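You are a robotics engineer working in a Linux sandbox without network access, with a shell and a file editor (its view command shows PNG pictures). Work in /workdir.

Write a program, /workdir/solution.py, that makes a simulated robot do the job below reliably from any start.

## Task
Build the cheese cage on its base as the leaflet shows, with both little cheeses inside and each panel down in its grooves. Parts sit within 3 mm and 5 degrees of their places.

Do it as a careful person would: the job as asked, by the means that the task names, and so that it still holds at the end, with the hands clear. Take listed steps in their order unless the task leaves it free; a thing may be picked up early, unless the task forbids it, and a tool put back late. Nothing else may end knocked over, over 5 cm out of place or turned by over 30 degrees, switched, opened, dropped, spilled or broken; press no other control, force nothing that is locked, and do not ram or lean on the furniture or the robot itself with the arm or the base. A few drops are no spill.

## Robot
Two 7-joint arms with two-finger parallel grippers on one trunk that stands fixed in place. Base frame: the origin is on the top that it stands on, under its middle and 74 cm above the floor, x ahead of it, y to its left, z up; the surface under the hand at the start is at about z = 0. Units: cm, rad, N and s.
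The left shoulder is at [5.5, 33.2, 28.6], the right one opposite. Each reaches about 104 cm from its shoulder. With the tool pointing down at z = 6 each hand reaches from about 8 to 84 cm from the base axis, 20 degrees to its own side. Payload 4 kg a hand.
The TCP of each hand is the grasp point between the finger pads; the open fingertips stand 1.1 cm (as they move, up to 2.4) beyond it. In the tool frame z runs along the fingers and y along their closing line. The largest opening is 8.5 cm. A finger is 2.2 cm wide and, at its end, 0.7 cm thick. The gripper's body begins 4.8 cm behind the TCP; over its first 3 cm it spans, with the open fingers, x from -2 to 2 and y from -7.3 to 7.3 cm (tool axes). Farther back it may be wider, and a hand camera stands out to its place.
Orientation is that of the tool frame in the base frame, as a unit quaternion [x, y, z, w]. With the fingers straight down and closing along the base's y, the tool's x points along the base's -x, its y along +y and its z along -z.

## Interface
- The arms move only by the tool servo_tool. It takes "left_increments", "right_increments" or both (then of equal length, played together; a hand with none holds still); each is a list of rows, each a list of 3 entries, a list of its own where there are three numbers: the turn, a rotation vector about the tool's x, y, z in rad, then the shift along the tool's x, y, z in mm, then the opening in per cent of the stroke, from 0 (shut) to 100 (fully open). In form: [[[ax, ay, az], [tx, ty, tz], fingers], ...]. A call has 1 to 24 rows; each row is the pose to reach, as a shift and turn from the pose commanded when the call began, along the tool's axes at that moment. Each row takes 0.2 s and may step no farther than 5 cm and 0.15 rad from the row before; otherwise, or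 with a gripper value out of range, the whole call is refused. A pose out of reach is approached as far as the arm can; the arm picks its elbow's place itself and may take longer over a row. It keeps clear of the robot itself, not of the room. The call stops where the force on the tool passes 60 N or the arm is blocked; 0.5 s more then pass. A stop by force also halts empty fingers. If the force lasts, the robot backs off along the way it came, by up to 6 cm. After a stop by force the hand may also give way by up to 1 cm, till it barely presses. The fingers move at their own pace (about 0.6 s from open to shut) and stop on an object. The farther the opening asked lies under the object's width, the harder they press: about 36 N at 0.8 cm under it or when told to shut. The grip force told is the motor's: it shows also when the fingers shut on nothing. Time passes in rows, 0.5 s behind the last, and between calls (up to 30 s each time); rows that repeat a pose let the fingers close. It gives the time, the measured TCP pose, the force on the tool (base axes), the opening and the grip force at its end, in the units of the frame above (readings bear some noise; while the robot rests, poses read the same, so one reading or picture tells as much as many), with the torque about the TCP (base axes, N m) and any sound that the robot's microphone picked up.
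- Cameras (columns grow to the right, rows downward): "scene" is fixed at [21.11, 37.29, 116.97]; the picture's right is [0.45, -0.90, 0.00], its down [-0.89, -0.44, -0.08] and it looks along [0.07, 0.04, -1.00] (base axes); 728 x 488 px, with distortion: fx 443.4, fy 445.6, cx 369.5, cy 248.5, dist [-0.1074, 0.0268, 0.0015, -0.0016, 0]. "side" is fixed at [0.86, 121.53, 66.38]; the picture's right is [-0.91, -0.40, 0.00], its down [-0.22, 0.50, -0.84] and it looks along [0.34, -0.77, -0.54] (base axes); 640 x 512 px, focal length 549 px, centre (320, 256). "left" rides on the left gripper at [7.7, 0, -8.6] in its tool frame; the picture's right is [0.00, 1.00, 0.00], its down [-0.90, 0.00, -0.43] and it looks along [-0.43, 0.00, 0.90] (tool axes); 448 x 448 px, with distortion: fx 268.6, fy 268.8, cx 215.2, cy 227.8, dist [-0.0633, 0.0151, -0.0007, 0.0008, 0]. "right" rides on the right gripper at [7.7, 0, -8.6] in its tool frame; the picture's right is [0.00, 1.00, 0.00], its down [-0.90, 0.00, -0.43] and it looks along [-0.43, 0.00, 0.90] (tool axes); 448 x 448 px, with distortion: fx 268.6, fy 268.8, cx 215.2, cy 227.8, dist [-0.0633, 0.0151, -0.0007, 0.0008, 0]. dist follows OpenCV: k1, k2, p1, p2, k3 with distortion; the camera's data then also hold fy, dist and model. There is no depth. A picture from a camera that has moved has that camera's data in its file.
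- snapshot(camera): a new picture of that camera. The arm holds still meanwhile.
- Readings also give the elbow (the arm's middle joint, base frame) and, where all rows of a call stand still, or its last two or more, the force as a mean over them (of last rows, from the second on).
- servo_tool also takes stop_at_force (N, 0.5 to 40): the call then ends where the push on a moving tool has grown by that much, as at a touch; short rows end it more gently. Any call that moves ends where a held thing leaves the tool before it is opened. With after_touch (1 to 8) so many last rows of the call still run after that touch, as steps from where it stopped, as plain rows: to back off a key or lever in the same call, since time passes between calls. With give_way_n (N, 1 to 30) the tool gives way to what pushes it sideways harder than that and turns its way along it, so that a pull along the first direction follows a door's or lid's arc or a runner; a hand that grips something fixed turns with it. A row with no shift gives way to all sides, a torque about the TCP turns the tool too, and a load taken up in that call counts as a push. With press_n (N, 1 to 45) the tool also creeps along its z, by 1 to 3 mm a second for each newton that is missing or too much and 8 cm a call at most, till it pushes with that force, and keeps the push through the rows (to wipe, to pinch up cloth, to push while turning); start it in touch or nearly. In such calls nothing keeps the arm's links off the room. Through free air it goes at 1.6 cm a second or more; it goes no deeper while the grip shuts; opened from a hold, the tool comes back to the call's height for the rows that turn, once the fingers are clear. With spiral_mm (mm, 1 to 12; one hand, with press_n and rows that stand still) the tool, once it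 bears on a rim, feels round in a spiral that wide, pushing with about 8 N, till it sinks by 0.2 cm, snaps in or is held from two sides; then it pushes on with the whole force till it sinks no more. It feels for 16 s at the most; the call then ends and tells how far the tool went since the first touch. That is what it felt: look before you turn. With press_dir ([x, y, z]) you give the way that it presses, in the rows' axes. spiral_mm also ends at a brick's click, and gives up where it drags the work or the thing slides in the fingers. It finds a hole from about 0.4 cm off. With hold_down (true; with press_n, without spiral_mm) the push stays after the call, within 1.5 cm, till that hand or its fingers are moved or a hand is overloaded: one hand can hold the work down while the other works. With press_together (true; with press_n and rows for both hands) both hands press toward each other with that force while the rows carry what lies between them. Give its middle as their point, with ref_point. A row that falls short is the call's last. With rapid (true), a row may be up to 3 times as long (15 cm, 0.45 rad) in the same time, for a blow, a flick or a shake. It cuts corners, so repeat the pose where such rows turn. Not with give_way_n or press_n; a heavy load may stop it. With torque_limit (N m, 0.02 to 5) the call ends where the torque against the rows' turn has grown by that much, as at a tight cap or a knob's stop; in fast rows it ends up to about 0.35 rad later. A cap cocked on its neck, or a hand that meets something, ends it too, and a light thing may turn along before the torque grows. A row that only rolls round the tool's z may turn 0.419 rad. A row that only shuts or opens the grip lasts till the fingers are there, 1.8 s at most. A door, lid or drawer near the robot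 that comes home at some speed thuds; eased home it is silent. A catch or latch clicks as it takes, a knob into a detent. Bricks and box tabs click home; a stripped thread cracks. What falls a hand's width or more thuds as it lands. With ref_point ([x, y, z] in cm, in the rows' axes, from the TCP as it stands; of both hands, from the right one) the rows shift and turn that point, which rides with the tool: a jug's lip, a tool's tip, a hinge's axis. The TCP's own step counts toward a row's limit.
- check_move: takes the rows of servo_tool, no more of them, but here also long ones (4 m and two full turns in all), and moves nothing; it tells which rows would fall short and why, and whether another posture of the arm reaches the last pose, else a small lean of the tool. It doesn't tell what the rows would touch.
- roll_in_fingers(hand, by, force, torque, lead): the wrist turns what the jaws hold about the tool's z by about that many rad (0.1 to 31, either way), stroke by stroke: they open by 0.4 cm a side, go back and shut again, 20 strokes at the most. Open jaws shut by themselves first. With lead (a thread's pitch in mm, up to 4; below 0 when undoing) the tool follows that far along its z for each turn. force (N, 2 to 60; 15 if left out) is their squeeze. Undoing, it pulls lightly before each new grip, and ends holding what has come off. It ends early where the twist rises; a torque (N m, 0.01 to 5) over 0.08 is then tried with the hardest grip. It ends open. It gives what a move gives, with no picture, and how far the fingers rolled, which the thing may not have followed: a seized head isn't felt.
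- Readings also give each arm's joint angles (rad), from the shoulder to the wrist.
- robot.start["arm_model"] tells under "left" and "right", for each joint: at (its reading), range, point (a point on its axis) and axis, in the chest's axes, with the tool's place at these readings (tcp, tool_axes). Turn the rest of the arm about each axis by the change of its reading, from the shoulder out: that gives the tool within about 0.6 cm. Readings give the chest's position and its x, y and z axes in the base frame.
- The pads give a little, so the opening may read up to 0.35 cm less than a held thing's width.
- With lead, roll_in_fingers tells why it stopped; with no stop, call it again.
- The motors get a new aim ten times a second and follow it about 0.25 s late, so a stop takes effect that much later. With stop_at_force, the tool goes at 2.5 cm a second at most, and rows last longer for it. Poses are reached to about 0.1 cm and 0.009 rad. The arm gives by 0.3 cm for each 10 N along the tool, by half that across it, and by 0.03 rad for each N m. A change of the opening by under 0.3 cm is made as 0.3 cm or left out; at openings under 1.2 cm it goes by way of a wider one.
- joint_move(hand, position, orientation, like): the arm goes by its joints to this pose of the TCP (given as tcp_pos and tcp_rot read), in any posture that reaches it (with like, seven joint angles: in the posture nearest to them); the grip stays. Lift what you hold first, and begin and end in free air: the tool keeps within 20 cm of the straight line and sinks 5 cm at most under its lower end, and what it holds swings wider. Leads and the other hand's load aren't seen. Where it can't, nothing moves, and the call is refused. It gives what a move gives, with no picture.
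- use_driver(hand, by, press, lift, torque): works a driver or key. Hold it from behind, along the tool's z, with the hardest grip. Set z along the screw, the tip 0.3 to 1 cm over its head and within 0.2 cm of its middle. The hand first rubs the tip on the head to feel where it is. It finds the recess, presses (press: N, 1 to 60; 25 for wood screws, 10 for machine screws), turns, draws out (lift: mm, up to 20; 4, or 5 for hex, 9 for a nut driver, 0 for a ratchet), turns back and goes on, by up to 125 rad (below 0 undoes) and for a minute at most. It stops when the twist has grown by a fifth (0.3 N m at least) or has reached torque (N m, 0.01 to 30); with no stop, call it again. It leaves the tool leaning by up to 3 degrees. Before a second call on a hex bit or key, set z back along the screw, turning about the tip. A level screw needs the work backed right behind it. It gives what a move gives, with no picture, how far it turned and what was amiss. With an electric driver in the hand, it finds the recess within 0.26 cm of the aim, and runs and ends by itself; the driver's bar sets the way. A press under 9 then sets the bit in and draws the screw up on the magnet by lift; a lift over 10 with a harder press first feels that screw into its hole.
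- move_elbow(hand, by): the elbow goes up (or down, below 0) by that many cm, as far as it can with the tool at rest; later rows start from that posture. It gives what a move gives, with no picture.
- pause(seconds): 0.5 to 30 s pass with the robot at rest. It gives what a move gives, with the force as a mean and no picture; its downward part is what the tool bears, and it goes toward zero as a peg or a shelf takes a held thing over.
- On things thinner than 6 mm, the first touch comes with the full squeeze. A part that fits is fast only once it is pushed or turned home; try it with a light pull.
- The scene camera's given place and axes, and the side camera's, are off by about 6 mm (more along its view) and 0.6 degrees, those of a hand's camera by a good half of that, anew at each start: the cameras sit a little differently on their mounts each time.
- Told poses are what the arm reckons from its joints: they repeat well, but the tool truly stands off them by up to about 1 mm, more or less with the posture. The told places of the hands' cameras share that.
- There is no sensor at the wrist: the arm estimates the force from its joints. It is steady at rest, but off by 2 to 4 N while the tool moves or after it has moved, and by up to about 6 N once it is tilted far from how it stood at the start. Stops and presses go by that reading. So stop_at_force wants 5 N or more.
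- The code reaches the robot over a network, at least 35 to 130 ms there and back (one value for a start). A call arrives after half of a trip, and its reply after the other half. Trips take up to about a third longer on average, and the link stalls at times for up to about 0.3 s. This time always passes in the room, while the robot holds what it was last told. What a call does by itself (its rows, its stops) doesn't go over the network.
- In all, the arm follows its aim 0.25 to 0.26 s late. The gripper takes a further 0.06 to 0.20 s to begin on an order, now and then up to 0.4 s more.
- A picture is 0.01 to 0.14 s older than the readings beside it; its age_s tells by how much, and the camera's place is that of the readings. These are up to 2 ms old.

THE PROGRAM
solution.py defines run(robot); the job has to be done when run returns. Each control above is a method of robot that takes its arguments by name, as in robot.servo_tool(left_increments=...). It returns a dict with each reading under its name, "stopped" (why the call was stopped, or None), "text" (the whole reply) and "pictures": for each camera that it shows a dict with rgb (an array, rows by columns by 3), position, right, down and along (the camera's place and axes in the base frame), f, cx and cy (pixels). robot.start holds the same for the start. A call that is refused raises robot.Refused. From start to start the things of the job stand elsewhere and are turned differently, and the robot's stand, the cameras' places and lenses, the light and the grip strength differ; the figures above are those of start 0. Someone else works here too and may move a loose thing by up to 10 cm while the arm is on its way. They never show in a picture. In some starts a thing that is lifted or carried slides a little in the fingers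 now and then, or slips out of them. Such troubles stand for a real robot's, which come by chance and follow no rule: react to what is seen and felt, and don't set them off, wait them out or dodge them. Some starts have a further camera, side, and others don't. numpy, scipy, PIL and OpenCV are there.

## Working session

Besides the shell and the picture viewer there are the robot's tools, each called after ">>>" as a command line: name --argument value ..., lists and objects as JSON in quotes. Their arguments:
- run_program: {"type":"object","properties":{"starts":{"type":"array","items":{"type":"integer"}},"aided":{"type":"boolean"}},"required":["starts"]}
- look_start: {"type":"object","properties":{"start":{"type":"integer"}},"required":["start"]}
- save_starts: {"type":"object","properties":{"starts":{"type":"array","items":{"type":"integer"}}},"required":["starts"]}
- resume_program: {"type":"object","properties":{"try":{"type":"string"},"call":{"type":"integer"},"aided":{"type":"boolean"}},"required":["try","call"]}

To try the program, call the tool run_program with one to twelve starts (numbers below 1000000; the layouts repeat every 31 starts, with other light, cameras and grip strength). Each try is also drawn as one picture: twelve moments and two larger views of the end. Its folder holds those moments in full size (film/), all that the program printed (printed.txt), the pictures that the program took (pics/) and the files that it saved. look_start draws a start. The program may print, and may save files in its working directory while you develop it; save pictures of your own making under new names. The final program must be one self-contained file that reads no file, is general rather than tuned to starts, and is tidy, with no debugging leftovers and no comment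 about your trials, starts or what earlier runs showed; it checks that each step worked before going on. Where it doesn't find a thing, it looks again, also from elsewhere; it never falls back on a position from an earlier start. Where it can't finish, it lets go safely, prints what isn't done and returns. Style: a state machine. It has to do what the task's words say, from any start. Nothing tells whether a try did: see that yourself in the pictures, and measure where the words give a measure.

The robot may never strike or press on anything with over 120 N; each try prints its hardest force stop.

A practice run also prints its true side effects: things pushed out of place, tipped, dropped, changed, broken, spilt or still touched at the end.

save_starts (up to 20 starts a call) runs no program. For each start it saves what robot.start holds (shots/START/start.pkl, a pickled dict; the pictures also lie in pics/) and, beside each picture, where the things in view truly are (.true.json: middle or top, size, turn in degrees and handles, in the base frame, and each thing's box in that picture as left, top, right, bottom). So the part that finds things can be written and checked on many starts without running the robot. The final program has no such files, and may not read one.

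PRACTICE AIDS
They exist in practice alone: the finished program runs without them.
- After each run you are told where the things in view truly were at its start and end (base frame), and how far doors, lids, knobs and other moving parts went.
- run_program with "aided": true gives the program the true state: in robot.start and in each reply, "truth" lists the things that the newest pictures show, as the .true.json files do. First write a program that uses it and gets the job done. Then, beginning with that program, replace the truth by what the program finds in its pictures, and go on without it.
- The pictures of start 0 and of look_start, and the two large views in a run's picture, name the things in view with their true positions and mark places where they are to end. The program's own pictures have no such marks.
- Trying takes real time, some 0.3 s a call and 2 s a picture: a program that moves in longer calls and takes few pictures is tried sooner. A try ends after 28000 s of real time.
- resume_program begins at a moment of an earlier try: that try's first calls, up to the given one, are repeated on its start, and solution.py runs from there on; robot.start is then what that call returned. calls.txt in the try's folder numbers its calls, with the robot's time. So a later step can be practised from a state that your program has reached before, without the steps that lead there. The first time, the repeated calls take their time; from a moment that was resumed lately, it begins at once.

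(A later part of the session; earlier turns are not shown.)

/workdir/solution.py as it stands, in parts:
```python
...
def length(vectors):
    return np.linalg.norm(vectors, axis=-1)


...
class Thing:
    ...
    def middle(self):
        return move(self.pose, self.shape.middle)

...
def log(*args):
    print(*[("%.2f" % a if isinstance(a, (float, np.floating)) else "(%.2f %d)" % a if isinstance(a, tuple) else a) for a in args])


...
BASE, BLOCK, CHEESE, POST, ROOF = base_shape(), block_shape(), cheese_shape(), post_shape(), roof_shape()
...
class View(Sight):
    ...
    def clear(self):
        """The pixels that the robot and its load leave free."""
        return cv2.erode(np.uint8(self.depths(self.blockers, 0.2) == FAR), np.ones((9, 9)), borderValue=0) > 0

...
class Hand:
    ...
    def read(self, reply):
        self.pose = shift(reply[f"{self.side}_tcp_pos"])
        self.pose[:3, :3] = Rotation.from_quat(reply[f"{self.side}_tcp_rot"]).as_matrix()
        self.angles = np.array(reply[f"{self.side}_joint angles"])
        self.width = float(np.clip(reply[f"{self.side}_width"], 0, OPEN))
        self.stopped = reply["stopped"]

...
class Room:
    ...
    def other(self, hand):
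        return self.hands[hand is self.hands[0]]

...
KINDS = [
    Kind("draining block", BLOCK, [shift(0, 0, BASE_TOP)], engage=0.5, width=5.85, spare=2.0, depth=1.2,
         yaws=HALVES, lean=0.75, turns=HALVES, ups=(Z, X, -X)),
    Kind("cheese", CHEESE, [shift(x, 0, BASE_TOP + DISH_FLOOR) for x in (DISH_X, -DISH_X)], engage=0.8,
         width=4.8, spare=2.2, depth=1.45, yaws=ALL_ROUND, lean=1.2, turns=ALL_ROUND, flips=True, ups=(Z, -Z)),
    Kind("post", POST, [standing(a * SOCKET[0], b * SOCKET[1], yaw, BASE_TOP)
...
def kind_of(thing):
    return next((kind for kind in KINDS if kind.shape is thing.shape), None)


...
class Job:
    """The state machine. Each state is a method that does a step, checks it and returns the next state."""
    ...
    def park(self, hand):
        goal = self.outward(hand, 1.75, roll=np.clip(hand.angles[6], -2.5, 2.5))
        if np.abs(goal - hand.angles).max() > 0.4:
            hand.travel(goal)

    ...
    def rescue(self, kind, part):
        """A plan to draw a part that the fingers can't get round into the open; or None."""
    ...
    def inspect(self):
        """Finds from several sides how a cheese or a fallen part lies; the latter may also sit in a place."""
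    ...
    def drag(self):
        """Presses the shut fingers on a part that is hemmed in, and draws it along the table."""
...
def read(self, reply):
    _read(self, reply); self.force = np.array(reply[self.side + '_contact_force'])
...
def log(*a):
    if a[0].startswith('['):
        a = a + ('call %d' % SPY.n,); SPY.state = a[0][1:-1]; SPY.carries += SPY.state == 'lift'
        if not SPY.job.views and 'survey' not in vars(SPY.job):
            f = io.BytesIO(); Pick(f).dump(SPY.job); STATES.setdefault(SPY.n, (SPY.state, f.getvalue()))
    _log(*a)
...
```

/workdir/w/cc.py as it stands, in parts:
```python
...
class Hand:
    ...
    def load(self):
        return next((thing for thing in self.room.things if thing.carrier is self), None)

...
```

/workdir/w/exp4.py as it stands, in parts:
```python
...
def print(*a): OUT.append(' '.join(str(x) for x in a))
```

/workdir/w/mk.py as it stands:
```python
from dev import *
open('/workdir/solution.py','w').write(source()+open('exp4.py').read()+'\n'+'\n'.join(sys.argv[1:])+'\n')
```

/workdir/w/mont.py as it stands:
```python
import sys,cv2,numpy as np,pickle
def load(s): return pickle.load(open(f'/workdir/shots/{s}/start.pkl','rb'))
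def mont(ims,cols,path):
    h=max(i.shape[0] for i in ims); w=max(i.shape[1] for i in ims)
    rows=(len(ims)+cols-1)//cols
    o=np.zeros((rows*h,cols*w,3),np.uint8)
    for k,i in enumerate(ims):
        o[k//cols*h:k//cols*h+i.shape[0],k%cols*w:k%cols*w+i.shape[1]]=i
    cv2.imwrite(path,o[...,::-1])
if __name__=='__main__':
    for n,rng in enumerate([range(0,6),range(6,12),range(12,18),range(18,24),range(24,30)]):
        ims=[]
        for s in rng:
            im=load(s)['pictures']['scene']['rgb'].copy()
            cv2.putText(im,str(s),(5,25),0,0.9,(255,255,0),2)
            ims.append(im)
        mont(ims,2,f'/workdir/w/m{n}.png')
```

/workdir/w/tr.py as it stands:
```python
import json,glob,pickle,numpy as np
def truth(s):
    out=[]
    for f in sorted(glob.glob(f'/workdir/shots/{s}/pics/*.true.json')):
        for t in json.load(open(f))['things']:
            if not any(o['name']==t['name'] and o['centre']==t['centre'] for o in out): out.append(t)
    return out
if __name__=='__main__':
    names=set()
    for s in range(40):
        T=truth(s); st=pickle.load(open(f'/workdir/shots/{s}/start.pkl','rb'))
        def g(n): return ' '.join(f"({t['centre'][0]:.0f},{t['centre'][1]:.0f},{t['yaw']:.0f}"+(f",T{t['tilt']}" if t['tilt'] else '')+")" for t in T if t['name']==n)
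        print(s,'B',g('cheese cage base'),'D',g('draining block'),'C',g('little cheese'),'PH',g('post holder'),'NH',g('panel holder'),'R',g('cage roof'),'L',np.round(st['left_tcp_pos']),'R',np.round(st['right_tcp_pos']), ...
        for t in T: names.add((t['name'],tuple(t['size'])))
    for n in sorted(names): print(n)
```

```bash
cd /workdir/w; cat > hook1.txt <<'EOF'
HOOK="""
T={304:(BLOCK,(10.7,-6.7)),255:(BLOCK,(19.8,4.3)),261:(BLOCK,(16.2,50)),215:(BLOCK,(19.7,44.2)),283:(CHEESE,(78.5,-9)),203:(CHEESE,(79,-1))}[start]
del KINDS[1+(T[0] is CHEESE):]
def make(T, real):
    def choose(job):
        if T[0] is CHEESE and not job.filled: return real(job)
        Job.choose = real
        part = min((t for t in job.things if t.shape is T[0]), key=lambda t: length(t.middle[:2]-T[1])); kind = kind_of(part)
        job.fallen[part] = part.local; job.inspect(); was = part.local
        way = np.r_[T[1]-part.middle[:2], 0]
        job.room.ways_out = lambda p: (np.array([way]), np.array([10.]))
        plan = job.rescue(kind, part); del job.room.ways_out
        log('PRANK', way, plan is not None)
        job.plan, job.hand = plan, plan.hand
        job.park(job.room.other(plan.hand)); job.drag()
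        part.local = was; job.fallen.clear(); job.setbacks = []; job.troubles = 0
        return job.choose
    return choose
Job.choose = make(T, Job.choose)
"""
EOF
python3 mk.py "$(cat hook1.txt)"; python3 -c "import ast;ast.parse(open('../solution.py').read())"
```

```text
(no output)
```

>>> run_program --starts '[304,255,261,215,283,203]' --aided true

```text
start 304: the program ran to its end; ended at 219 s after 97 calls; force stops 0; side effects: none; picture: runs/043_start304/film.png
truly, at the start (base frame, cm): cheese cage base middle [43.5, -10.5, 1.6], turned -79.0 degrees; grooved post middle [11.2, -15.9, 6.6], turned 10.0 degrees; grooved post middle [17.1, -14.9, 6.6], turned 10.0 degrees; grooved post middle [23.0, -13.9, 6.6], turned 10.0 degrees; grooved post middle [28.9, -12.9, 6.6], turned 10.0 degrees; draining block middle [17.1, -4.1, 0.9], turned 1.0 degrees; little cheese middle [63.3, 3.6, 1.1], turned -151.0 degrees; little cheese middle [93.4, -17.5, 1.5], turned 172.0 degrees; long gauze panel middle [71.7, -19.0, 5.6], turned 72.0 degrees; long gauze panel middle [67.5, -17.6, 5.6], turned 72.0 degrees; short gauze panel middle [63.3, -16.3, 5.6], turned 72.0 degrees; short gauze panel middle [59.1, -15.0, 5.6], turned 72.0 degrees; cage roof middle [19.8, 15.2, 2.7], turned 29.0 degrees; leaflet middle [56.8, 29.1, 13.3], turned 10.0 degrees; panel holder middle [65.4, -17.0, 1.1], turned 72.0 degrees; post holder middle [20.0, -14.4, 1.2], turned 10.0 degrees
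truly, at the end (base frame, cm): cheese cage base middle [43.5, -10.5, 1.6], turned -79.0 degrees; grooved post middle [11.2, -15.9, 6.6], turned 10.0 degrees; grooved post middle [17.1, -14.9, 6.6], turned 10.0 degrees; grooved post middle [23.0, -13.9, 6.6], turned 10.0 degrees; grooved post middle [28.9, -12.9, 6.6], turned 10.0 degrees; draining block middle [43.5, -10.5, 3.5], turned 101.0 degrees; little cheese middle [63.3, 3.6, 1.1], turned -151.0 degrees; little cheese middle [93.4, -17.5, 1.5], turned 172.0 degrees; long gauze panel middle [71.7, -19.0, 5.6], turned 72.0 degrees; long gauze panel middle [67.5, -17.6, 5.6], turned 72.0 degrees; short gauze panel middle [63.3, -16.3, 5.6], turned 72.0 degrees; short gauze panel middle [59.1, -15.0, 5.6], turned 72.0 degrees; cage roof middle [19.8, 15.2, 2.7], turned 29.0 degrees; leaflet middle [15.0, 58.1, 13.3], turned 180.0 degrees
placed 1 misses 0 cpu 32 | PRANK [-6.45 -2.62  0.  ] True | ?? call 63 draining block [10.9, -6.5, 0.9] 1.0 0 err [-6.25 -2.42 -0.  ] | The cheese cage is built.

start 255: the program ran to its end; ended at 201 s after 97 calls; force stops 0; side effects: none; picture: runs/043_start255/film.png
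truly, at the start (base frame, cm): cheese cage base middle [41.5, 4.0, 1.6], turned -23.0 degrees; grooved post middle [16.0, -13.6, 6.6], turned 3.0 degrees; grooved post middle [22.0, -13.3, 6.6], turned 3.0 degrees; grooved post middle [28.0, -13.0, 6.6], turned 3.0 degrees; grooved post middle [34.0, -12.7, 6.6], turned 3.0 degrees; draining block middle [14.6, -2.0, 0.9], turned -161.0 degrees; little cheese middle [70.4, -25.7, 1.1], turned 69.0 degrees; little cheese middle [92.4, -0.2, 1.6], turned 52.0 degrees; long gauze panel middle [73.6, -4.1, 5.6], turned 88.0 degrees; long gauze panel middle [69.2, -3.9, 5.6], turned 88.0 degrees; short gauze panel middle [64.8, -3.8, 5.6], turned 88.0 degrees; short gauze panel middle [60.4, -3.6, 5.6], turned 88.0 degrees; cage roof middle [15.6, 15.9, 2.7], turned 24.0 degrees; leaflet middle [58.0, 27.3, 13.3], turned 1.0 degrees; panel holder middle [67.0, -3.9, 1.1], turned 88.0 degrees; post holder middle [25.0, -13.1, 1.2], turned 3.0 degrees
truly, at the end (base frame, cm): cheese cage base middle [41.5, 4.0, 1.6], turned -23.0 degrees; grooved post middle [16.0, -13.6, 6.6], turned 3.0 degrees; grooved post middle [22.0, -13.3, 6.6], turned 3.0 degrees; grooved post middle [28.0, -13.0, 6.6], turned 3.0 degrees; grooved post middle [34.0, -12.7, 6.6], turned 3.0 degrees; draining block middle [41.6, 3.9, 3.5], turned 157.0 degrees; little cheese middle [70.4, -25.7, 1.1], turned 69.0 degrees; little cheese middle [92.4, -0.2, 1.6], turned 52.0 degrees; long gauze panel middle [73.6, -4.1, 5.6], turned 88.0 degrees; long gauze panel middle [69.2, -3.9, 5.6], turned 88.0 degrees; short gauze panel middle [64.8, -3.8, 5.6], turned 88.0 degrees; short gauze panel middle [60.4, -3.6, 5.6], turned 88.0 degrees; cage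 roof middle [15.6, 15.9, 2.7], turned 24.0 degrees; leaflet middle [15.0, 58.1, 13.3], turned 180.0 degrees
placed 1 misses 0 cpu 31 | choose: the left arm can't get there: it found no way there; nothing moved | The cheese cage is built.

start 261: the program ran to its end; ended at 208 s after 89 calls; force stops 0; side effects: none; picture: runs/043_start261/film.png
truly, at the start (base frame, cm): cheese cage base middle [36.2, 41.3, 1.6], turned -97.0 degrees; grooved post middle [14.6, 75.9, 6.6], turned -71.0 degrees; grooved post middle [16.5, 70.2, 6.6], turned -71.0 degrees; grooved post middle [18.5, 64.5, 6.6], turned -71.0 degrees; grooved post middle [20.5, 58.8, 6.6], turned -71.0 degrees; draining block middle [17.2, 42.7, 0.9], turned -47.0 degrees; little cheese middle [39.8, 3.6, 1.1], turned -76.0 degrees; little cheese middle [39.9, 21.3, 1.1], turned 21.0 degrees; long gauze panel middle [25.1, 12.5, 5.6], turned 5.0 degrees; long gauze panel middle [24.7, 16.9, 5.6], turned 5.0 degrees; short gauze panel middle [24.3, 21.3, 5.6], turned 5.0 degrees; short gauze panel middle [23.9, 25.7, 5.6], turned 5.0 degrees; cage roof middle [48.4, 72.4, 2.7], turned -35.0 degrees; leaflet middle [60.9, 30.6, 13.3], turned -103.0 degrees; small beech board middle [24.0, 1.0, 0.4], turned -90.0 degrees; oak stave middle [31.3, -19.3, 5.2], turned -90.0 degrees
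truly, at the end (base frame, cm): cheese cage base middle [36.2, 41.3, 1.6], turned -97.0 degrees; grooved post middle [14.6, 75.9, 6.6], turned -71.0 degrees; grooved post middle [16.5, 70.2, 6.6], turned -71.0 degrees; grooved post middle [18.5, 64.5, 6.6], turned -71.0 degrees; grooved post middle [20.5, 58.8, 6.6], turned -71.0 degrees; draining block middle [36.1, 41.3, 3.5], turned -98.0 degrees; little cheese middle [39.8, 3.6, 1.1], turned -76.0 degrees; little cheese middle [39.9, 21.3, 1.1], turned 21.0 degrees; long gauze panel middle [25.1, 12.5, 5.6], turned 5.0 degrees; long gauze panel middle [24.7, 16.9, 5.6], turned 5.0 degrees; short gauze panel middle [24.3, 21.3, 5.6], turned 5.0 degrees; short gauze panel middle [23.9, 25.7, 5.6], turned 5.0 degrees; cage roof middle [48.4, 72.4, 2.7], turned -35.0 degrees
placed 1 misses 0 cpu 31 | PRANK [-0.99  7.32  0.  ] True | ?? call 56 draining block [16.4, 49.4, 0.9] -47.0 0 err [-0.79  6.72  0.03] | The cheese cage is built.

start 215: the program ran to its end; ended at 279 s after 108 calls; force stops 0; side effects: none; picture: runs/043_start215/film.png
truly, at the start (base frame, cm): cheese cage base middle [32.9, 30.5, 1.6], turned 177.0 degrees; grooved post middle [28.3, 64.3, 6.6], turned -91.0 degrees; grooved post middle [28.2, 58.3, 6.6], turned -91.0 degrees; grooved post middle [28.0, 52.3, 6.6], turned -91.0 degrees; grooved post middle [27.9, 46.3, 6.6], turned -91.0 degrees; draining block middle [16.3, 46.3, 0.9], turned -95.0 degrees; little cheese middle [15.6, -9.1, 1.6], turned -88.0 degrees; little cheese middle [15.3, 17.6, 1.1], turned -102.0 degrees; long gauze panel middle [31.9, 3.6, 5.6], turned -6.0 degrees; long gauze panel middle [32.4, 8.0, 5.6], turned -6.0 degrees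; short gauze panel middle [32.9, 12.3, 5.6], turned -6.0 degrees; short gauze panel middle [33.4, 16.7, 5.6], turned -6.0 degrees; cage roof middle [45.7, 58.8, 2.7], turned -70.0 degrees; panel holder middle [32.6, 10.1, 1.1], turned -6.0 degrees; post holder middle [28.1, 55.3, 1.2], turned -91.0 degrees; small beech board middle [15.6, -1.1, 0.4], turned -123.0 degrees
truly, at the end (base frame, cm): cheese cage base middle [32.9, 30.5, 1.6], turned 177.0 degrees; grooved post middle [28.3, 64.3, 6.6], turned -91.0 degrees; grooved post middle [28.2, 58.3, 6.6], turned -91.0 degrees; grooved post middle [28.0, 52.3, 6.6], turned -91.0 degrees; grooved post middle [27.9, 46.3, 6.6], turned -91.0 degrees; draining block middle [33.0, 30.5, 3.5], turned 177.0 degrees; little cheese middle [15.6, -9.1, 1.6], turned -88.0 degrees; little cheese middle [15.3, 17.6, 1.1], turned -102.0 degrees; long gauze panel middle [31.9, 3.6, 5.6], turned -6.0 degrees; long gauze panel middle [32.4, 8.0, 5.6], turned -6.0 degrees; short gauze panel middle [32.9, 12.3, 5.6], turned -6.0 degrees; short gauze panel middle [33.4, 16.7, 5.6], turned -6.0 degrees; cage roof middle [45.7, 58.8, 2.7], turned -70.0 degrees
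placed 1 misses 0 cpu 58 | PRANK [ 3.33 -2.13  0.  ] True | ?? call 59 draining block [18.8, 45.3, 0.9] -91.0 0 err [ 2.43 -1.03  0.06] | ?? call 79 draining block [16.4, 54.5, 0.9] -91.0 0 err [-1.1   4.33  0.06] | The cheese cage is built.

start 283: the program ran to its end; ended at 623 s after 234 calls; force stops 0; side effects: none; picture: runs/043_start283/film.png
truly, at the start (base frame, cm): cheese cage base middle [43.4, -2.9, 1.6], turned 109.0 degrees; grooved post middle [11.2, -14.1, 6.6], turned -27.0 degrees; grooved post middle [16.5, -16.8, 6.6], turned -27.0 degrees; grooved post middle [21.9, -19.6, 6.6], turned -27.0 degrees; grooved post middle [27.2, -22.4, 6.6], turned -27.0 degrees; draining block middle [16.3, -4.9, 0.9], turned -4.0 degrees; little cheese middle [83.0, -14.1, 1.5], turned -171.0 degrees; little cheese middle [83.3, 4.7, 1.1], turned 0.0 degrees; long gauze panel middle [72.6, -5.2, 5.6], turned 91.0 degrees; long gauze panel middle [68.2, -5.3, 5.6], turned 91.0 degrees; short gauze panel middle [63.8, -5.4, 5.6], turned 91.0 degrees; short gauze panel middle [59.4, -5.5, 5.6], turned 91.0 degrees; cage roof middle [15.1, 14.8, 2.7], turned 9.0 degrees; leaflet middle [58.4, 24.1, 13.3], turned 8.0 degrees; post holder middle [19.2, -18.2, 1.2], turned -27.0 degrees; panel holder middle [66.0, -5.4, 1.1], turned 91.0 degrees
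truly, at the end (base frame, cm): cheese cage base middle [43.4, -2.9, 1.6], turned 109.0 degrees; grooved post middle [11.2, -14.1, 6.6], turned -27.0 degrees; grooved post middle [16.5, -16.8, 6.6], turned -27.0 degrees; grooved post middle [21.9, -19.6, 6.6], turned -27.0 degrees; grooved post middle [27.2, -22.4, 6.6], turned -27.0 degrees; draining block middle [43.4, -2.9, 3.5], turned -71.0 degrees; little cheese middle [42.5, -0.2, 4.9], turned -143.0 degrees; little cheese middle [44.4, -5.7, 4.9], turned 3.0 degrees; long gauze panel middle [72.2, -5.0, 5.6], turned 91.0 degrees; long gauze panel middle [68.2, -5.3, 5.6], turned 91.0 degrees; short gauze panel middle [63.8, -5.4, 5.6], turned 91.0 degrees; short gauze panel middle [59.4, -5.5, 5.6], turned 91.0 degrees; cage roof middle [15.1, 14.8, 2.7], turned 9.0 degrees; leaflet middle [15.0, 58.1, 13.3], turned 180.0 degrees
placed 3 misses 0 cpu 190 | PRANK [-4.54  5.    0.  ] True | ?? call 92 little cheese [79.2, -9.0, 1.5] -174.0 12 err [-3.84  5.   -0.02] | ?? call 157 little cheese [79.5, -8.9, 1.5] 175.0 12 err [0.24 5.04 0.07] | ?? call 177 little cheese [79.6, -8.6, 1.5] 160.0 12 err [0.15 5.25 0.03] | ?? call 196 little cheese [82.7, -17.0, 1.1] 161.0 0 err [ 1.77 -3.66 -0.38] | The cheese cage is built.

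start 203: the program ran to its end; ended at 458 s after 192 calls; force stops 0; side effects: none; picture: runs/043_start203/film.png
truly, at the start (base frame, cm): cheese cage base middle [45.1, 1.0, 1.6], turned 4.0 degrees; grooved post middle [17.3, -23.0, 6.6], turned -8.0 degrees; grooved post middle [23.2, -23.8, 6.6], turned -8.0 degrees; grooved post middle [29.2, -24.7, 6.6], turned -8.0 degrees; grooved post middle [35.1, -25.6, 6.6], turned -8.0 degrees; draining block middle [18.8, -5.8, 0.9], turned 22.0 degrees; little cheese middle [82.1, 2.3, 1.1], turned 22.0 degrees; little cheese middle [96.3, -3.5, 1.1], turned -109.0 degrees; long gauze panel middle [73.2, -6.0, 5.6], turned 88.0 degrees; long gauze panel middle [68.8, -5.9, 5.6], turned 88.0 degrees; short gauze panel middle [64.4, -5.7, 5.6], turned 88.0 degrees; short gauze panel middle [60.0, -5.5, 5.6], turned 88.0 degrees; cage roof middle [19.7, 14.3, 2.7], turned -20.0 degrees; leaflet middle [58.9, 25.8, 13.3], turned 0.0 degrees; post holder middle [26.2, -24.3, 1.2], turned -8.0 degrees; panel holder middle [66.6, -5.8, 1.1], turned 88.0 degrees
truly, at the end (base frame, cm): cheese cage base middle [45.1, 1.0, 1.6], turned 4.0 degrees; grooved post middle [17.3, -23.0, 6.6], turned -8.0 degrees; grooved post middle [23.2, -23.8, 6.6], turned -8.0 degrees; grooved post middle [29.2, -24.7, 6.6], turned -8.0 degrees; grooved post middle [35.1, -25.6, 6.6], turned -8.0 degrees; draining block middle [45.2, 1.1, 3.5], turned 4.0 degrees; little cheese middle [42.2, 0.9, 4.9], turned -80.0 degrees; little cheese middle [47.9, 1.3, 4.9], turned -165.0 degrees; long gauze panel middle [73.2, -6.0, 5.6], turned 88.0 degrees; long gauze panel middle [68.8, -5.9, 5.6], turned 88.0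 degrees; short gauze panel middle [64.4, -5.7, 5.6], turned 88.0 degrees; short gauze panel middle [60.0, -5.5, 5.6], turned 88.0 degrees; cage roof middle [19.7, 14.3, 2.7], turned -20.0 degrees; leaflet middle [15.0, 58.1, 13.3], turned 180.0 degrees
placed 3 misses 0 cpu 89 | PRANK [-2.94 -3.33  0.  ] True | ?? call 89 little cheese [79.2, -1.1, 1.1] 21.0 0 err [-2.74 -3.43  0.22] | ?? call 157 little cheese [84.3, 1.8, 1.1] 21.0 0 err [2.6  1.26 0.01] | The cheese cage is built.
```

```bash
cd /workdir/runs; for s in 304 255 215 283; do echo == $s; grep -v "viewpoint\|options\|  best\|  held\|  base\|  sight" 043_start$s/log.txt | sed -n '10,200p' | grep -n "PRANK\|drag\|DRAG\|lies\|plan \|!!\|refused\|??\|: \|survey\|find\|hunt" | cut -c1-170; done
```

```text
== 304
1:  find cheese 0.82+0.60 [ 93.33 -17.49   1.05] -0 t0
3:  near hunt 0.82
4:  lies [17.15 -4.08  0.9 ] 1 t0
5:PRANK [-6.45 -2.62  0.  ] True
6:  dragged [-6.45 -2.62  0.  ] [-6.24 -2.66  0.17] [4.4 3.3 8.6] None
8:  plan left draining block [17.15 -4.08  0.9 ] 1 t0 cost 0.48 lean 0.15  
10:   ?? call 63 draining block [10.9, -6.5, 0.9] 1.0 0 err [-6.25 -2.42 -0.  ] 
13:  plan left draining block [17.15 -4.08  0.9 ] 1 t0 cost 0.45 lean 0.15  
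18:  plan left draining block [10.9  -6.43  0.9 ] 0 t0 cost 3.29 lean 0.00  
== 255
1:  find cheese 0.63+0.73 [92.63 -0.1   1.05] -0 t0
3:  refused joint_move it found no way there; nothing moved
4:  refused joint_move it found no way there; nothing moved
5:  refused joint_move it found no way there; nothing moved
6:  refused joint_move it found no way there; nothing moved
7:choose: the left arm can't get there: it found no way there; nothing moved
11:  near hunt 0.92
12:  lies [14.64 -2.02  0.98] -161 t0
14:  plan left draining block [14.64 -2.02  0.98] -161 t0 cost -0.05 lean 0.15  
18:  plan left draining block [14.64 -2.02  0.98] -161 t0 cost -0.05 lean 0.15  
== 215
1:  find cheese 0.75+0.78 [15.55 -9.14  1.05] -0 t0
3:  near hunt 0.87
4:  lies [16.37 46.33  0.84] 85 t0
5:PRANK [ 3.33 -2.13  0.  ] True
6:  dragged [ 3.33 -2.13  0.  ] [ 3.11 -1.73  0.34] [-4.5  2.4  9.9] None
8:  plan left draining block [16.37 46.33  0.84] 85 t0 cost 1.80 lean 0.45  
10:   ?? call 59 draining block [18.8, 45.3, 0.9] -91.0 0 err [ 2.43 -1.03  0.06] 
13:  plan left draining block [16.37 46.33  0.84] 85 t0 cost 1.12 lean 0.45  
19:  near hunt 0.38 0.93
20:  lies [18.79 45.34  0.84] 89 t0
22:  plan left draining block [18.79 45.34  0.84] 89 t0 cost -15.52 lean 0.60 DETOUR DRAG
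23:[drag] draining block call 69
24:  dragged [-2.59  9.66  0.  ] [-2.52  9.57  0.1 ] [-0.5 -3.8  9. ] None
26:   ?? call 79 draining block [16.4, 54.5, 0.9] -91.0 0 err [-1.1   4.33  0.06] 
27:  near hunt 0.28 0.93
28:  lies [16.4  54.5   0.88] 89 t0
30:  plan left draining block [16.4  54.5   0.88] 89 t0 cost -0.06 lean 0.30  
== 283
1:  find cheese 0.73+0.83 [ 83.48 -13.88   1.05] 0 t0
3:  plan right draining block [16.32 -4.9   0.9 ] 176 t0 cost 1.11 lean 0.30  
7:  plan right draining block [16.32 -4.9   0.9 ] 176 t0 cost 0.33 lean 0.15  
25:  lies [ 83.04 -14.     1.52] -1 t14
26:PRANK [-4.54  5.    0.  ] True
27:  dragged [-4.54  5.    0.  ] [-4.25  5.05  0.56] [ 0.  -1.9  9.3] None
29:  plan right cheese [ 83.04 -14.     1.52] -1 t14 cost 0.83 lean 0.45  
31:   ?? call 92 little cheese [79.2, -9.0, 1.5] -174.0 12 err [-3.84  5.   -0.02] 
32:  near hunt 0.28 0.80
33:  lies [79.28 -9.    1.51] -54 t12
35:  plan left cheese [83.19  4.68  1.05] 0 t0 cost 1.67 lean 0.45  
39:  plan left cheese [83.19  4.68  1.05] 0 t0 cost 0.97 lean 0.45  
41:  lies [83.31  4.68  1.11] 0 t1
43:  plan left cheese [83.31  4.68  1.11] 0 t1 cost 0.54 lean 0.45  
62:  lies [79.26 -8.94  1.43] -178 t12
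64:  plan right cheese [79.26 -8.94  1.43] -178 t12 cost -15.50 lean 0.58 DETOUR DRAG
65:[drag] cheese call 145
66:  dragged [  0. -10.   0.] [ 0.26 -9.23 -2.01] [-0.7  6.  10.8] None
68:   ?? call 157 little cheese [79.5, -8.9, 1.5] 175.0 12 err [0.24 5.04 0.07] 
69:  near hunt 0.94 0.83
70:  lies [79.45 -8.85  1.47] -178 t12
72:  plan right cheese [79.45 -8.85  1.47] -178 t12 cost -15.52 lean 0.59 DETOUR DRAG
73:[drag] cheese call 165
74:  dragged [  0. -10.   0.] [ 0.29 -9.33 -2.06] [0.3 7.3 9.7] None
76:   ?? call 177 little cheese [79.6, -8.6, 1.5] 160.0 12 err [0.15 5.25 0.03] 
77:  near hunt 0.93 0.80
78:  lies [79.63 -8.51  1.48] -177 t13
80:  plan right cheese [79.63 -8.51  1.48] -177 t13 cost -15.24 lean 0.11 DETOUR DRAG
81:[drag] cheese call 184
82:  dragged [ 2.59 -9.66  0.  ] [ 2.97 -9.42 -0.18] [1.6 2.3 6.6] None
84:   ?? call 196 little cheese [82.7, -17.0, 1.1] 161.0 0 err [ 1.77 -3.66 -0.38] 
85:  near hunt 0.19 0.85
86:  lies [ 82.72 -16.91   1.05] 8 t0
88:  plan right cheese [ 82.72 -16.91   1.05] 8 t0 cost 0.39 lean 0.45  
92:  plan right cheese [ 82.72 -16.91   1.05] 8 t0 cost 0.42 lean 0.45  
```

```bash
cd /workdir/runs/041_start309; ls; cat printed.txt; sed -n 60,150p calls.txt | cut -c1-200
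```

```text
calls.txt
film
film.png
pics
printed.txt
solution.py
grasp: the fingers met something at the cheese: None
approach: the cheese is not where it was
The cheese cage is built.
60 128.3 s servo_tool
61 130.3 s servo_tool
62 130.4 s snapshot
63 132.7 s servo_tool
64 133.5 s servo_tool
65 136.8 s servo_tool
66 138.2 s servo_tool
67 139.4 s servo_tool
68 140.6 s servo_tool
69 142.0 s joint_move
70 142.1 s snapshot
71 145.7 s joint_move
72 147.4 s joint_move
73 150.7 s joint_move
74 152.3 s joint_move
75 152.4 s snapshot
76 155.1 s joint_move
77 157.6 s joint_move
78 157.7 s snapshot
79 162.0 s joint_move
80 164.8 s joint_move
81 167.4 s joint_move
82 168.2 s servo_tool
83 168.3 s snapshot
84 169.8 s servo_tool
85 171.1 s servo_tool
86 172.9 s servo_tool
87 175.1 s servo_tool
88 176.5 s servo_tool
89 178.2 s servo_tool
90 179.2 s servo_tool
91 182.8 s joint_move
92 188.3 s joint_move
93 189.2 s servo_tool
94 189.3 s snapshot
95 190.3 s servo_tool
96 192.1 s servo_tool
97 193.1 s servo_tool
98 194.1 s servo_tool
99 196.3 s joint_move
100 199.3 s joint_move
101 202.2 s joint_move
102 203.9 s joint_move
103 204.0 s snapshot
104 205.9 s joint_move
105 206.0 s snapshot
106 208.6 s joint_move
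107 208.7 s snapshot
108 211.4 s joint_move
109 211.5 s snapshot
110 214.0 s joint_move
111 214.1 s snapshot
112 217.8 s joint_move
113 217.9 s snapshot
114 220.6 s joint_move
115 220.7 s snapshot
116 220.8 s snapshot
117 224.0 s joint_move
118 227.7 s joint_move
119 231.4 s joint_move
120 231.5 s snapshot
121 234.1 s joint_move
122 234.2 s snapshot
123 237.1 s joint_move
124 237.2 s snapshot
125 239.8 s joint_move
126 239.9 s snapshot
127 244.0 s joint_move
128 244.1 s snapshot
129 246.8 s joint_move
130 246.9 s snapshot
131 247.0 s snapshot
132 250.4 s joint_move
133 254.6 s joint_move
134 264.5 s joint_move
135 266.9 s joint_move
136 270.0 s joint_move
137 272.5 s joint_move
138 275.2 s joint_move
139 275.3 s snapshot
140 278.1 s joint_move
141 280.8 s joint_move
142 280.9 s snapshot
143 285.6 s joint_move
144 287.8 s joint_move
145 288.6 s servo_tool
146 288.7 s snapshot
147 290.1 s servo_tool
148 291.5 s servo_tool
149 293.3 s servo_tool
150 294.1 s servo_tool
```

```bash
cd /workdir/w; ls ../runs/041_start309/pics | grep png | sed -n 18,30p; python3 - <<'EOF'
from dev import *
fs=[f for f in sorted(glob.glob('../runs/041_start309/pics/*.png')) if os.path.basename(f)[:3] in ('075','078','083','094','139','142','146')]
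print(fs)
mont([cv2.cvtColor(cv2.imread(f),cv2.COLOR_BGR2RGB) for f in fs[:6]],3,'a.png')
EOF
grep -n "cheese" ../runs/042_start309/log.txt | head -20; grep -n -A12 "approach\] cheese" ../runs/042_start309/log.txt | head -50
```

```text
043_right.png
044_scene.png
054_right.png
059_right.png
068_right.png
073_right.png
078_right.png
087_right.png
093_right.png
097_right.png
103_right.png
116_right.png
126_scene.png
['../runs/041_start309/pics/078_right.png', '../runs/041_start309/pics/139_left.png']
9:  find cheese 0.70+0.62 0.59+0.74 [ 93.08 -16.8    1.05] -0 t0
10:  find cheese 0.70+0.62 [82.4   3.4   1.05] 0 t0
15:   ?? call 42 little cheese [94.7, -15.7, 1.1] -112.0 0 err [1.62 1.1  0.05] 
49:  plan right cheese [ 93.08 -16.8    1.05] -0 t0 cost 1.60 lean 0.75  
50:[inspect] cheese call 68
54:[choose] cheese call 75
55:  plan right cheese [ 94.61 -15.77   1.1 ] 60 t0 cost 1.13 lean 0.75  
56:[approach] cheese call 76
59:[grasp] cheese call 80
63:[lift] cheese call 85
67:[carry] cheese call 88
68:[align] cheese call 91
72:[engage] cheese call 93
73:[insert] cheese call 98
75:[release] cheese call 99
76:[gauge] cheese call 102
80:  seated cheese (0.53 76) 0.04
81:[inspect] cheese call 104
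87:[choose] cheese call 112
88:  plan left cheese [82.4   3.4   1.05] 0 t0 cost 5.48 lean 0.45  
56:[approach] cheese call 76
57-  sight (0.84 80)
58-  at [ 94.62 -15.76   1.1 ] 60 t0 off 0.02
59-[grasp] cheese call 80
60-  sight (0.91 128)
61-  at [ 94.7  -15.76   1.1 ] 60 t0 off 0.09
62-  shut 4.49 [-2.2 -1.8 -1.5] None
63-[lift] cheese call 85
64-  lifted 4.49 [-2.  -2.2 -5.3] None
65-  options 1.80 1.45 1.53
66-  held 4.49 [ 0.17  0.07 -0.    0.  ] slid 0.08
67-[carry] cheese call 88
68-[align] cheese call 91
--
100:[approach] cheese call 123
101-  sight (0.90 77)
102-  at [82.19  3.5   1.8 ] 125 t22 off 0.10
103-[grasp] cheese call 127
104-  sight (0.89 127)
105-  at [82.21  3.49  1.8 ] 125 t22 off 0.04
106-  shut 4.51 [-1.2  1.5  0.2] None
107-[lift] cheese call 136
108-  lifted 4.51 [0.9 1.2 0.1] None
109-  options 1.85
110-  held 4.51 [0.08 0.05 0.   0.  ] slid 0.10
111-[carry] cheese call 139
112-[align] cheese call 142
```

```bash
cd /workdir/w; ls ../runs/041_start309/pics | grep png | tr '\n' ' '; python3 - <<'EOF'
from dev import *
fs=sorted(glob.glob('../runs/041_start309/pics/*.png'))
k=[i for i,f in enumerate(fs) if os.path.basename(f)[:3]=='078'][0]
fs=fs[k-1:k+5]; print(fs)
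mont([cv2.cvtColor(cv2.imread(f),cv2.COLOR_BGR2RGB)[:448,:448] for f in fs],3,'a.png')
EOF
grep -n "mont" mont.py; sed -n 1,30p mont.py
```

```text
000_left.png 000_right.png 000_scene.png 000_side.png 009_scene.png 012_left.png 014_left.png 017_left.png 019_left.png 022_left.png 024_left.png 025_scene.png 031_right.png 033_right.png 036_right.png 038_right.png 041_right.png 043_right.png 044_scene.png 054_right.png 059_right.png 068_right.png 073_right.png 078_right.png 087_right.png 093_right.png 097_right.png 103_right.png 116_right.png 126_scene.png 128_left.png 130_left.png 132_left.png 134_left.png 137_left.png 139_left.png 140_scene.png 144_right.png 147_right.png 149_right.png 151_right.png 153_right.png 156_right.png 157_scene.png 166_right.png 170_right.png 174_right.png 183_right.png 187_right.png 193_right.png 204_right.png 208_right.png 210_right.png 213_right.png 216_right.png 220_right.png 227_right.png 231_right.png 235_right.png 244_right.png 247_right.png 249_right.png 251_right.png 259_left.png 261_left.png 263_left.png 268_left.png 272_left.png 276_left.png 282_left.png 289_left.png 292_left.png 296_left.png 301_left.png 305_left.png 314_left.png 318_left.png 322_left.png 326_left.png 330_left.png 343_left.png 346_left.png 354_left.png 359_left.png 363_left.png 371_left.png 375_left.png 379_left.png 383_left.png 387_left.png 395_left.png 398_left.png 402_left.png 406_left.png 410_left.png 412_left.png 417_right.png 423_right.png 425_right.png 436_left.png 440_left.png 444_left.png 448_left.png 452_left.png 457_right.png 463_right.png 465_right.png 475_left.png 480_left.png 488_left.png 492_left.png 496_left.png 498_right.png 500_right.png 506_right.png 508_right.png 517_left.png 520_left.png 524_left.png 528_left.png 533_left.png 538_right.png 544_right.png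 546_right.png 556_left.png 559_left.png 567_left.png 572_left.png 576_left.png 587_left.png ['../runs/041_start309/pics/073_right.png', '../runs/041_start309/pics/078_right.png', '../runs/041_start309/pics/087_right.png', '../runs/041_start309/pics/093_right.png', '../runs/041_start309/pics/097_right.png', '../runs/041_start309/pics/103_right.png']
3:def mont(ims,cols,path):
17:        mont(ims,2,f'/workdir/w/m{n}.png')
import sys,cv2,numpy as np,pickle
def load(s): return pickle.load(open(f'/workdir/shots/{s}/start.pkl','rb'))
def mont(ims,cols,path):
    h=max(i.shape[0] for i in ims); w=max(i.shape[1] for i in ims)
    rows=(len(ims)+cols-1)//cols
    o=np.zeros((rows*h,cols*w,3),np.uint8)
    for k,i in enumerate(ims):
        o[k//cols*h:k//cols*h+i.shape[0],k%cols*w:k%cols*w+i.shape[1]]=i
    cv2.imwrite(path,o[...,::-1])
if __name__=='__main__':
    for n,rng in enumerate([range(0,6),range(6,12),range(12,18),range(18,24),range(24,30)]):
        ims=[]
        for s in rng:
            im=load(s)['pictures']['scene']['rgb'].copy()
            cv2.putText(im,str(s),(5,25),0,0.9,(255,255,0),2)
            ims.append(im)
        mont(ims,2,f'/workdir/w/m{n}.png')
```

View /workdir/w/a.png

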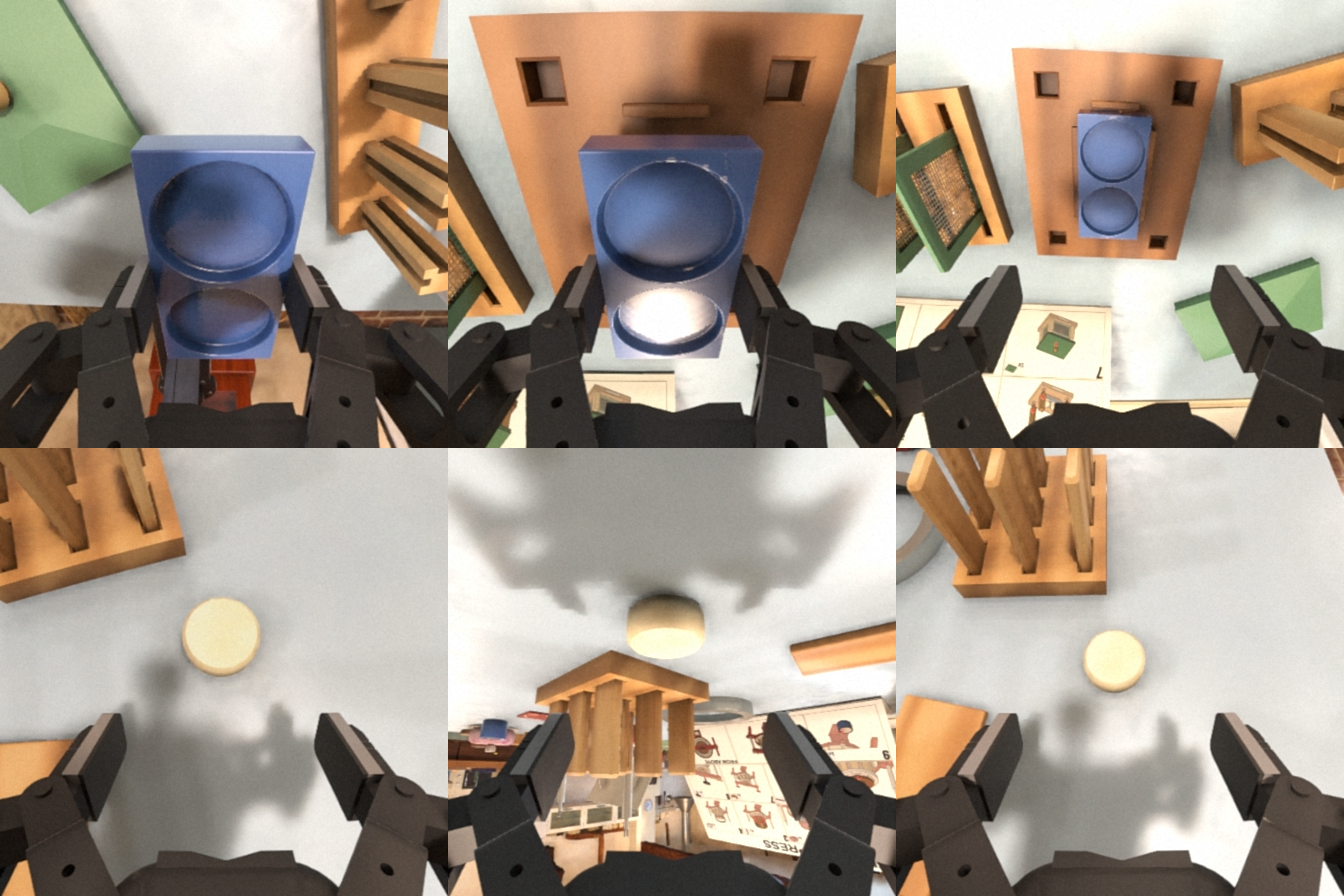

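```bash
cd /workdir/w; python3 - <<'EOF'
from dev import *
P='../runs/041_start309/pics/'
fs=[P+f for f in ('103_right.png','116_right.png','166_right.png','170_right.png','174_right.png','183_right.png')]
mont([cv2.cvtColor(cv2.imread(f),cv2.COLOR_BGR2RGB)[:448,:448] for f in fs],3,'a.png')
for f in fs:
    j=json.load(open(f[:-3]+'json')); print(f[-13:],{k:v for k,v in j.items() if k in('position','along')})
EOF
```

```text
103_right.png {'position': [87.61, -16.0, 20.98], 'along': [0.3027, 0.0112, -0.953]}
116_right.png {'position': [88.5, -19.56, 20.99], 'along': [0.2615, 0.1586, -0.9521]}
166_right.png {'position': [89.85, -24.4, 17.55], 'along': [0.1289, 0.0744, -0.9889]}
170_right.png {'position': [80.74, -13.82, 8.73], 'along': [0.8188, -0.476, -0.3209]}
174_right.png {'position': [76.02, -21.74, 10.53], 'along': [0.93, -0.0055, -0.3675]}
183_right.png {'position': [82.09, -21.7, 4.0], 'along': [0.9299, -0.0053, -0.3677]}
```

View /workdir/w/a.png

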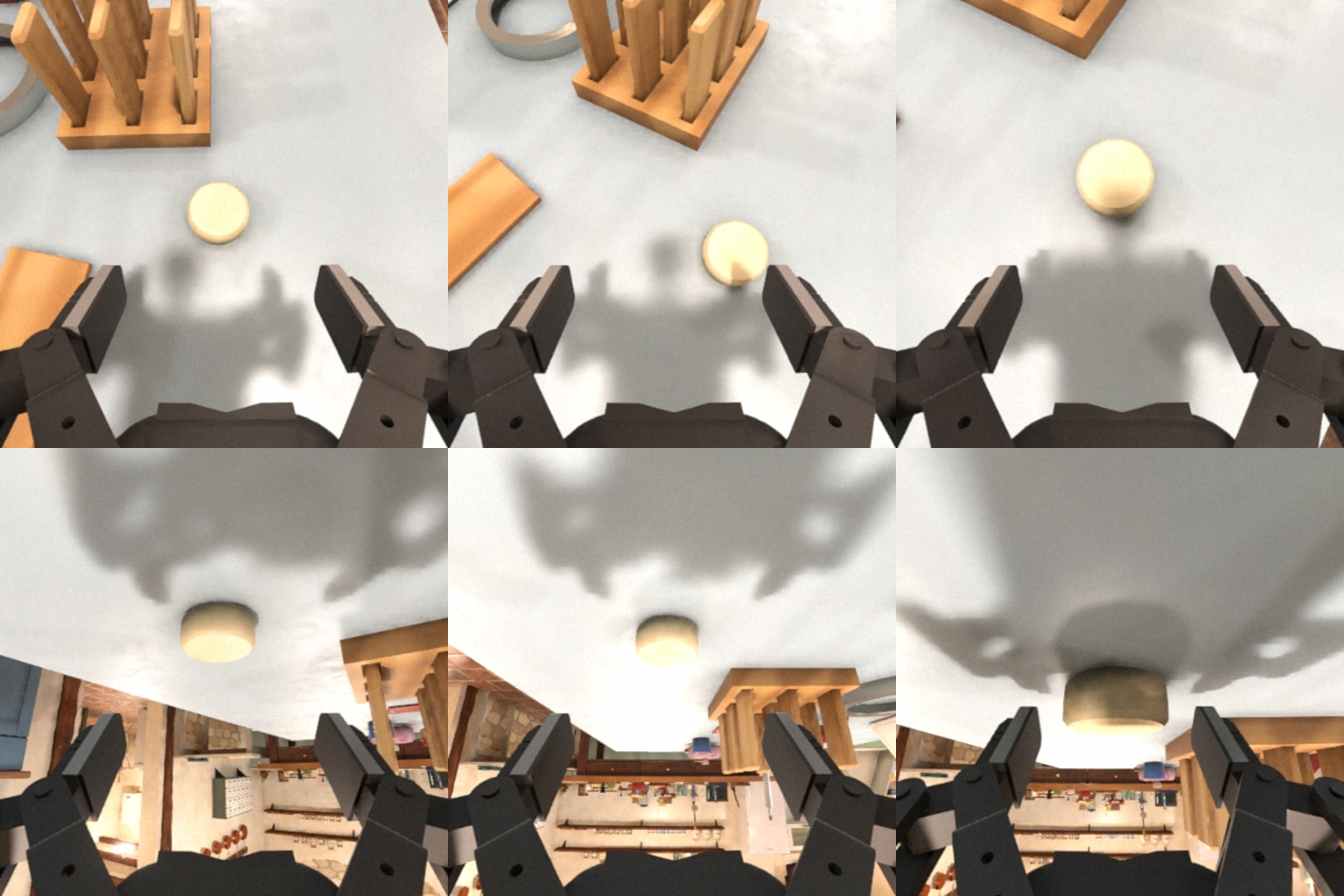

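```bash
cd /workdir; cat > solution.py <<'EOF'
def run(robot):
    print(robot.start["text"][:900])
    r = robot.snapshot(camera="right")
    print([(t["name"], t["centre"]) for t in r.get("truth") or [] if "little" in t["name"]])
EOF
```

```text
(no output)
```

>>> resume_program --try "041_start309" --call 86 --aided true

```text
start 309: the program ran to its end; ended at 173 s after 1 calls; force stops 0; side effects: none; picture: runs/044_start309/film.png
truly, at the start (base frame, cm): cheese cage base middle [43.1, -8.9, 1.6], turned -93.0 degrees; grooved post middle [12.0, -18.8, 6.6], turned 16.0 degrees; grooved post middle [17.8, -17.2, 6.6], turned 16.0 degrees; grooved post middle [23.5, -15.5, 6.6], turned 16.0 degrees; grooved post middle [29.3, -13.9, 6.6], turned 16.0 degrees; draining block middle [16.5, -2.9, 0.9], turned 2.0 degrees; little cheese middle [82.2, 3.5, 1.7], turned -54.0 degrees; little cheese middle [94.7, -15.7, 1.1], turned -112.0 degrees; long gauze panel middle [70.4, -7.8, 5.6], turned 93.0 degrees; long gauze panel middle [66.0, -8.1, 5.6], turned 93.0 degrees; short gauze panel middle [61.6, -8.3, 5.6], turned 93.0 degrees; short gauze panel middle [57.2, -8.6, 5.6], turned 93.0 degrees; cage roof middle [22.0, 14.5, 2.7], turned 27.0 degrees; leaflet middle [64.6, 20.9, 13.3], turned -3.0 degrees; panel holder middle [63.8, -8.2, 1.1], turned 93.0 degrees; post holder middle [20.6, -16.4, 1.2], turned 16.0 degrees
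truly, at the end (base frame, cm): cheese cage base middle [43.1, -8.9, 1.6], turned -93.0 degrees; grooved post middle [12.0, -18.8, 6.6], turned 16.0 degrees; grooved post middle [17.8, -17.2, 6.6], turned 16.0 degrees; grooved post middle [23.5, -15.5, 6.6], turned 16.0 degrees; grooved post middle [29.3, -13.9, 6.6], turned 16.0 degrees; draining block middle [43.2, -8.9, 3.5], turned -93.0 degrees; little cheese middle [82.2, 3.5, 1.7], turned -54.0 degrees; little cheese middle [94.5, -21.6, 1.3], turned -106.0 degrees; long gauze panel middle [70.4, -7.8, 5.6], turned 93.0 degrees; long gauze panel middle [66.0, -8.1, 5.6], turned 93.0 degrees; short gauze panel middle [61.6, -8.3, 5.6], turned 93.0 degrees; short gauze panel middle [57.2, -8.6, 5.6], turned 93.0 degrees; cage roof middle [22.0, 14.5, 2.7], turned 27.0 degrees; oak stave middle [104.3, -13.3, 5.2], turned 0.0 degrees; oak stave middle [104.3, -8.5, 5.2], turned 0.0 degrees; oak stave middle [109.5, -13.3, 5.2], turned 0.0 degrees
clock: 172.9
left_tcp_pos: [0.53, 63.74, 43.49]
left_tcp_rot: [0.64, 0.768, 0.002, -0.001]
left_contact_force: [0.5, 0.0, 1.3]
left_ft_torque: [0.12, 0.19, 0.01]
left_width: 8.52
left_gripper_force: 0.0
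left_joint angles: [-1.337, -0.014, 0.41, 1.463, 0.005, 1.688, -0.005]
left_elbow: [5.3, 32.8, 70.69]
right_tcp_pos: [94.12, -15.78, 3.92]
right_tcp_rot: [0.928, -0.003, 0.372, -0.002]
right_contact_force: [-3.0, -1.9, 4.8]
right_ft_torque: [-0.23, -0.33, 0.14]
right_width: 7.12
right_gripper_force: 1.9
right_joint angles: [0.23, 1.302, -0.066, 0.717, 0.548, 0.422, -0.651]
right_elbow: [45.59, -24.3, 39.8]
right joints allow a turn about the tool's z of: [3.142, -4.014]
chest position: [-0.0, 0.01, 28.58]
chest axes: [[1.0, 0.0, 0.0002], [0.0, 1.0, -0.0001], [-0.0002, 0.0001, 1.0]]
[('little cheese', [82.2, 3.5, 1.7]), ('little cheese', [94.5, -21.6, 1.3])]
```

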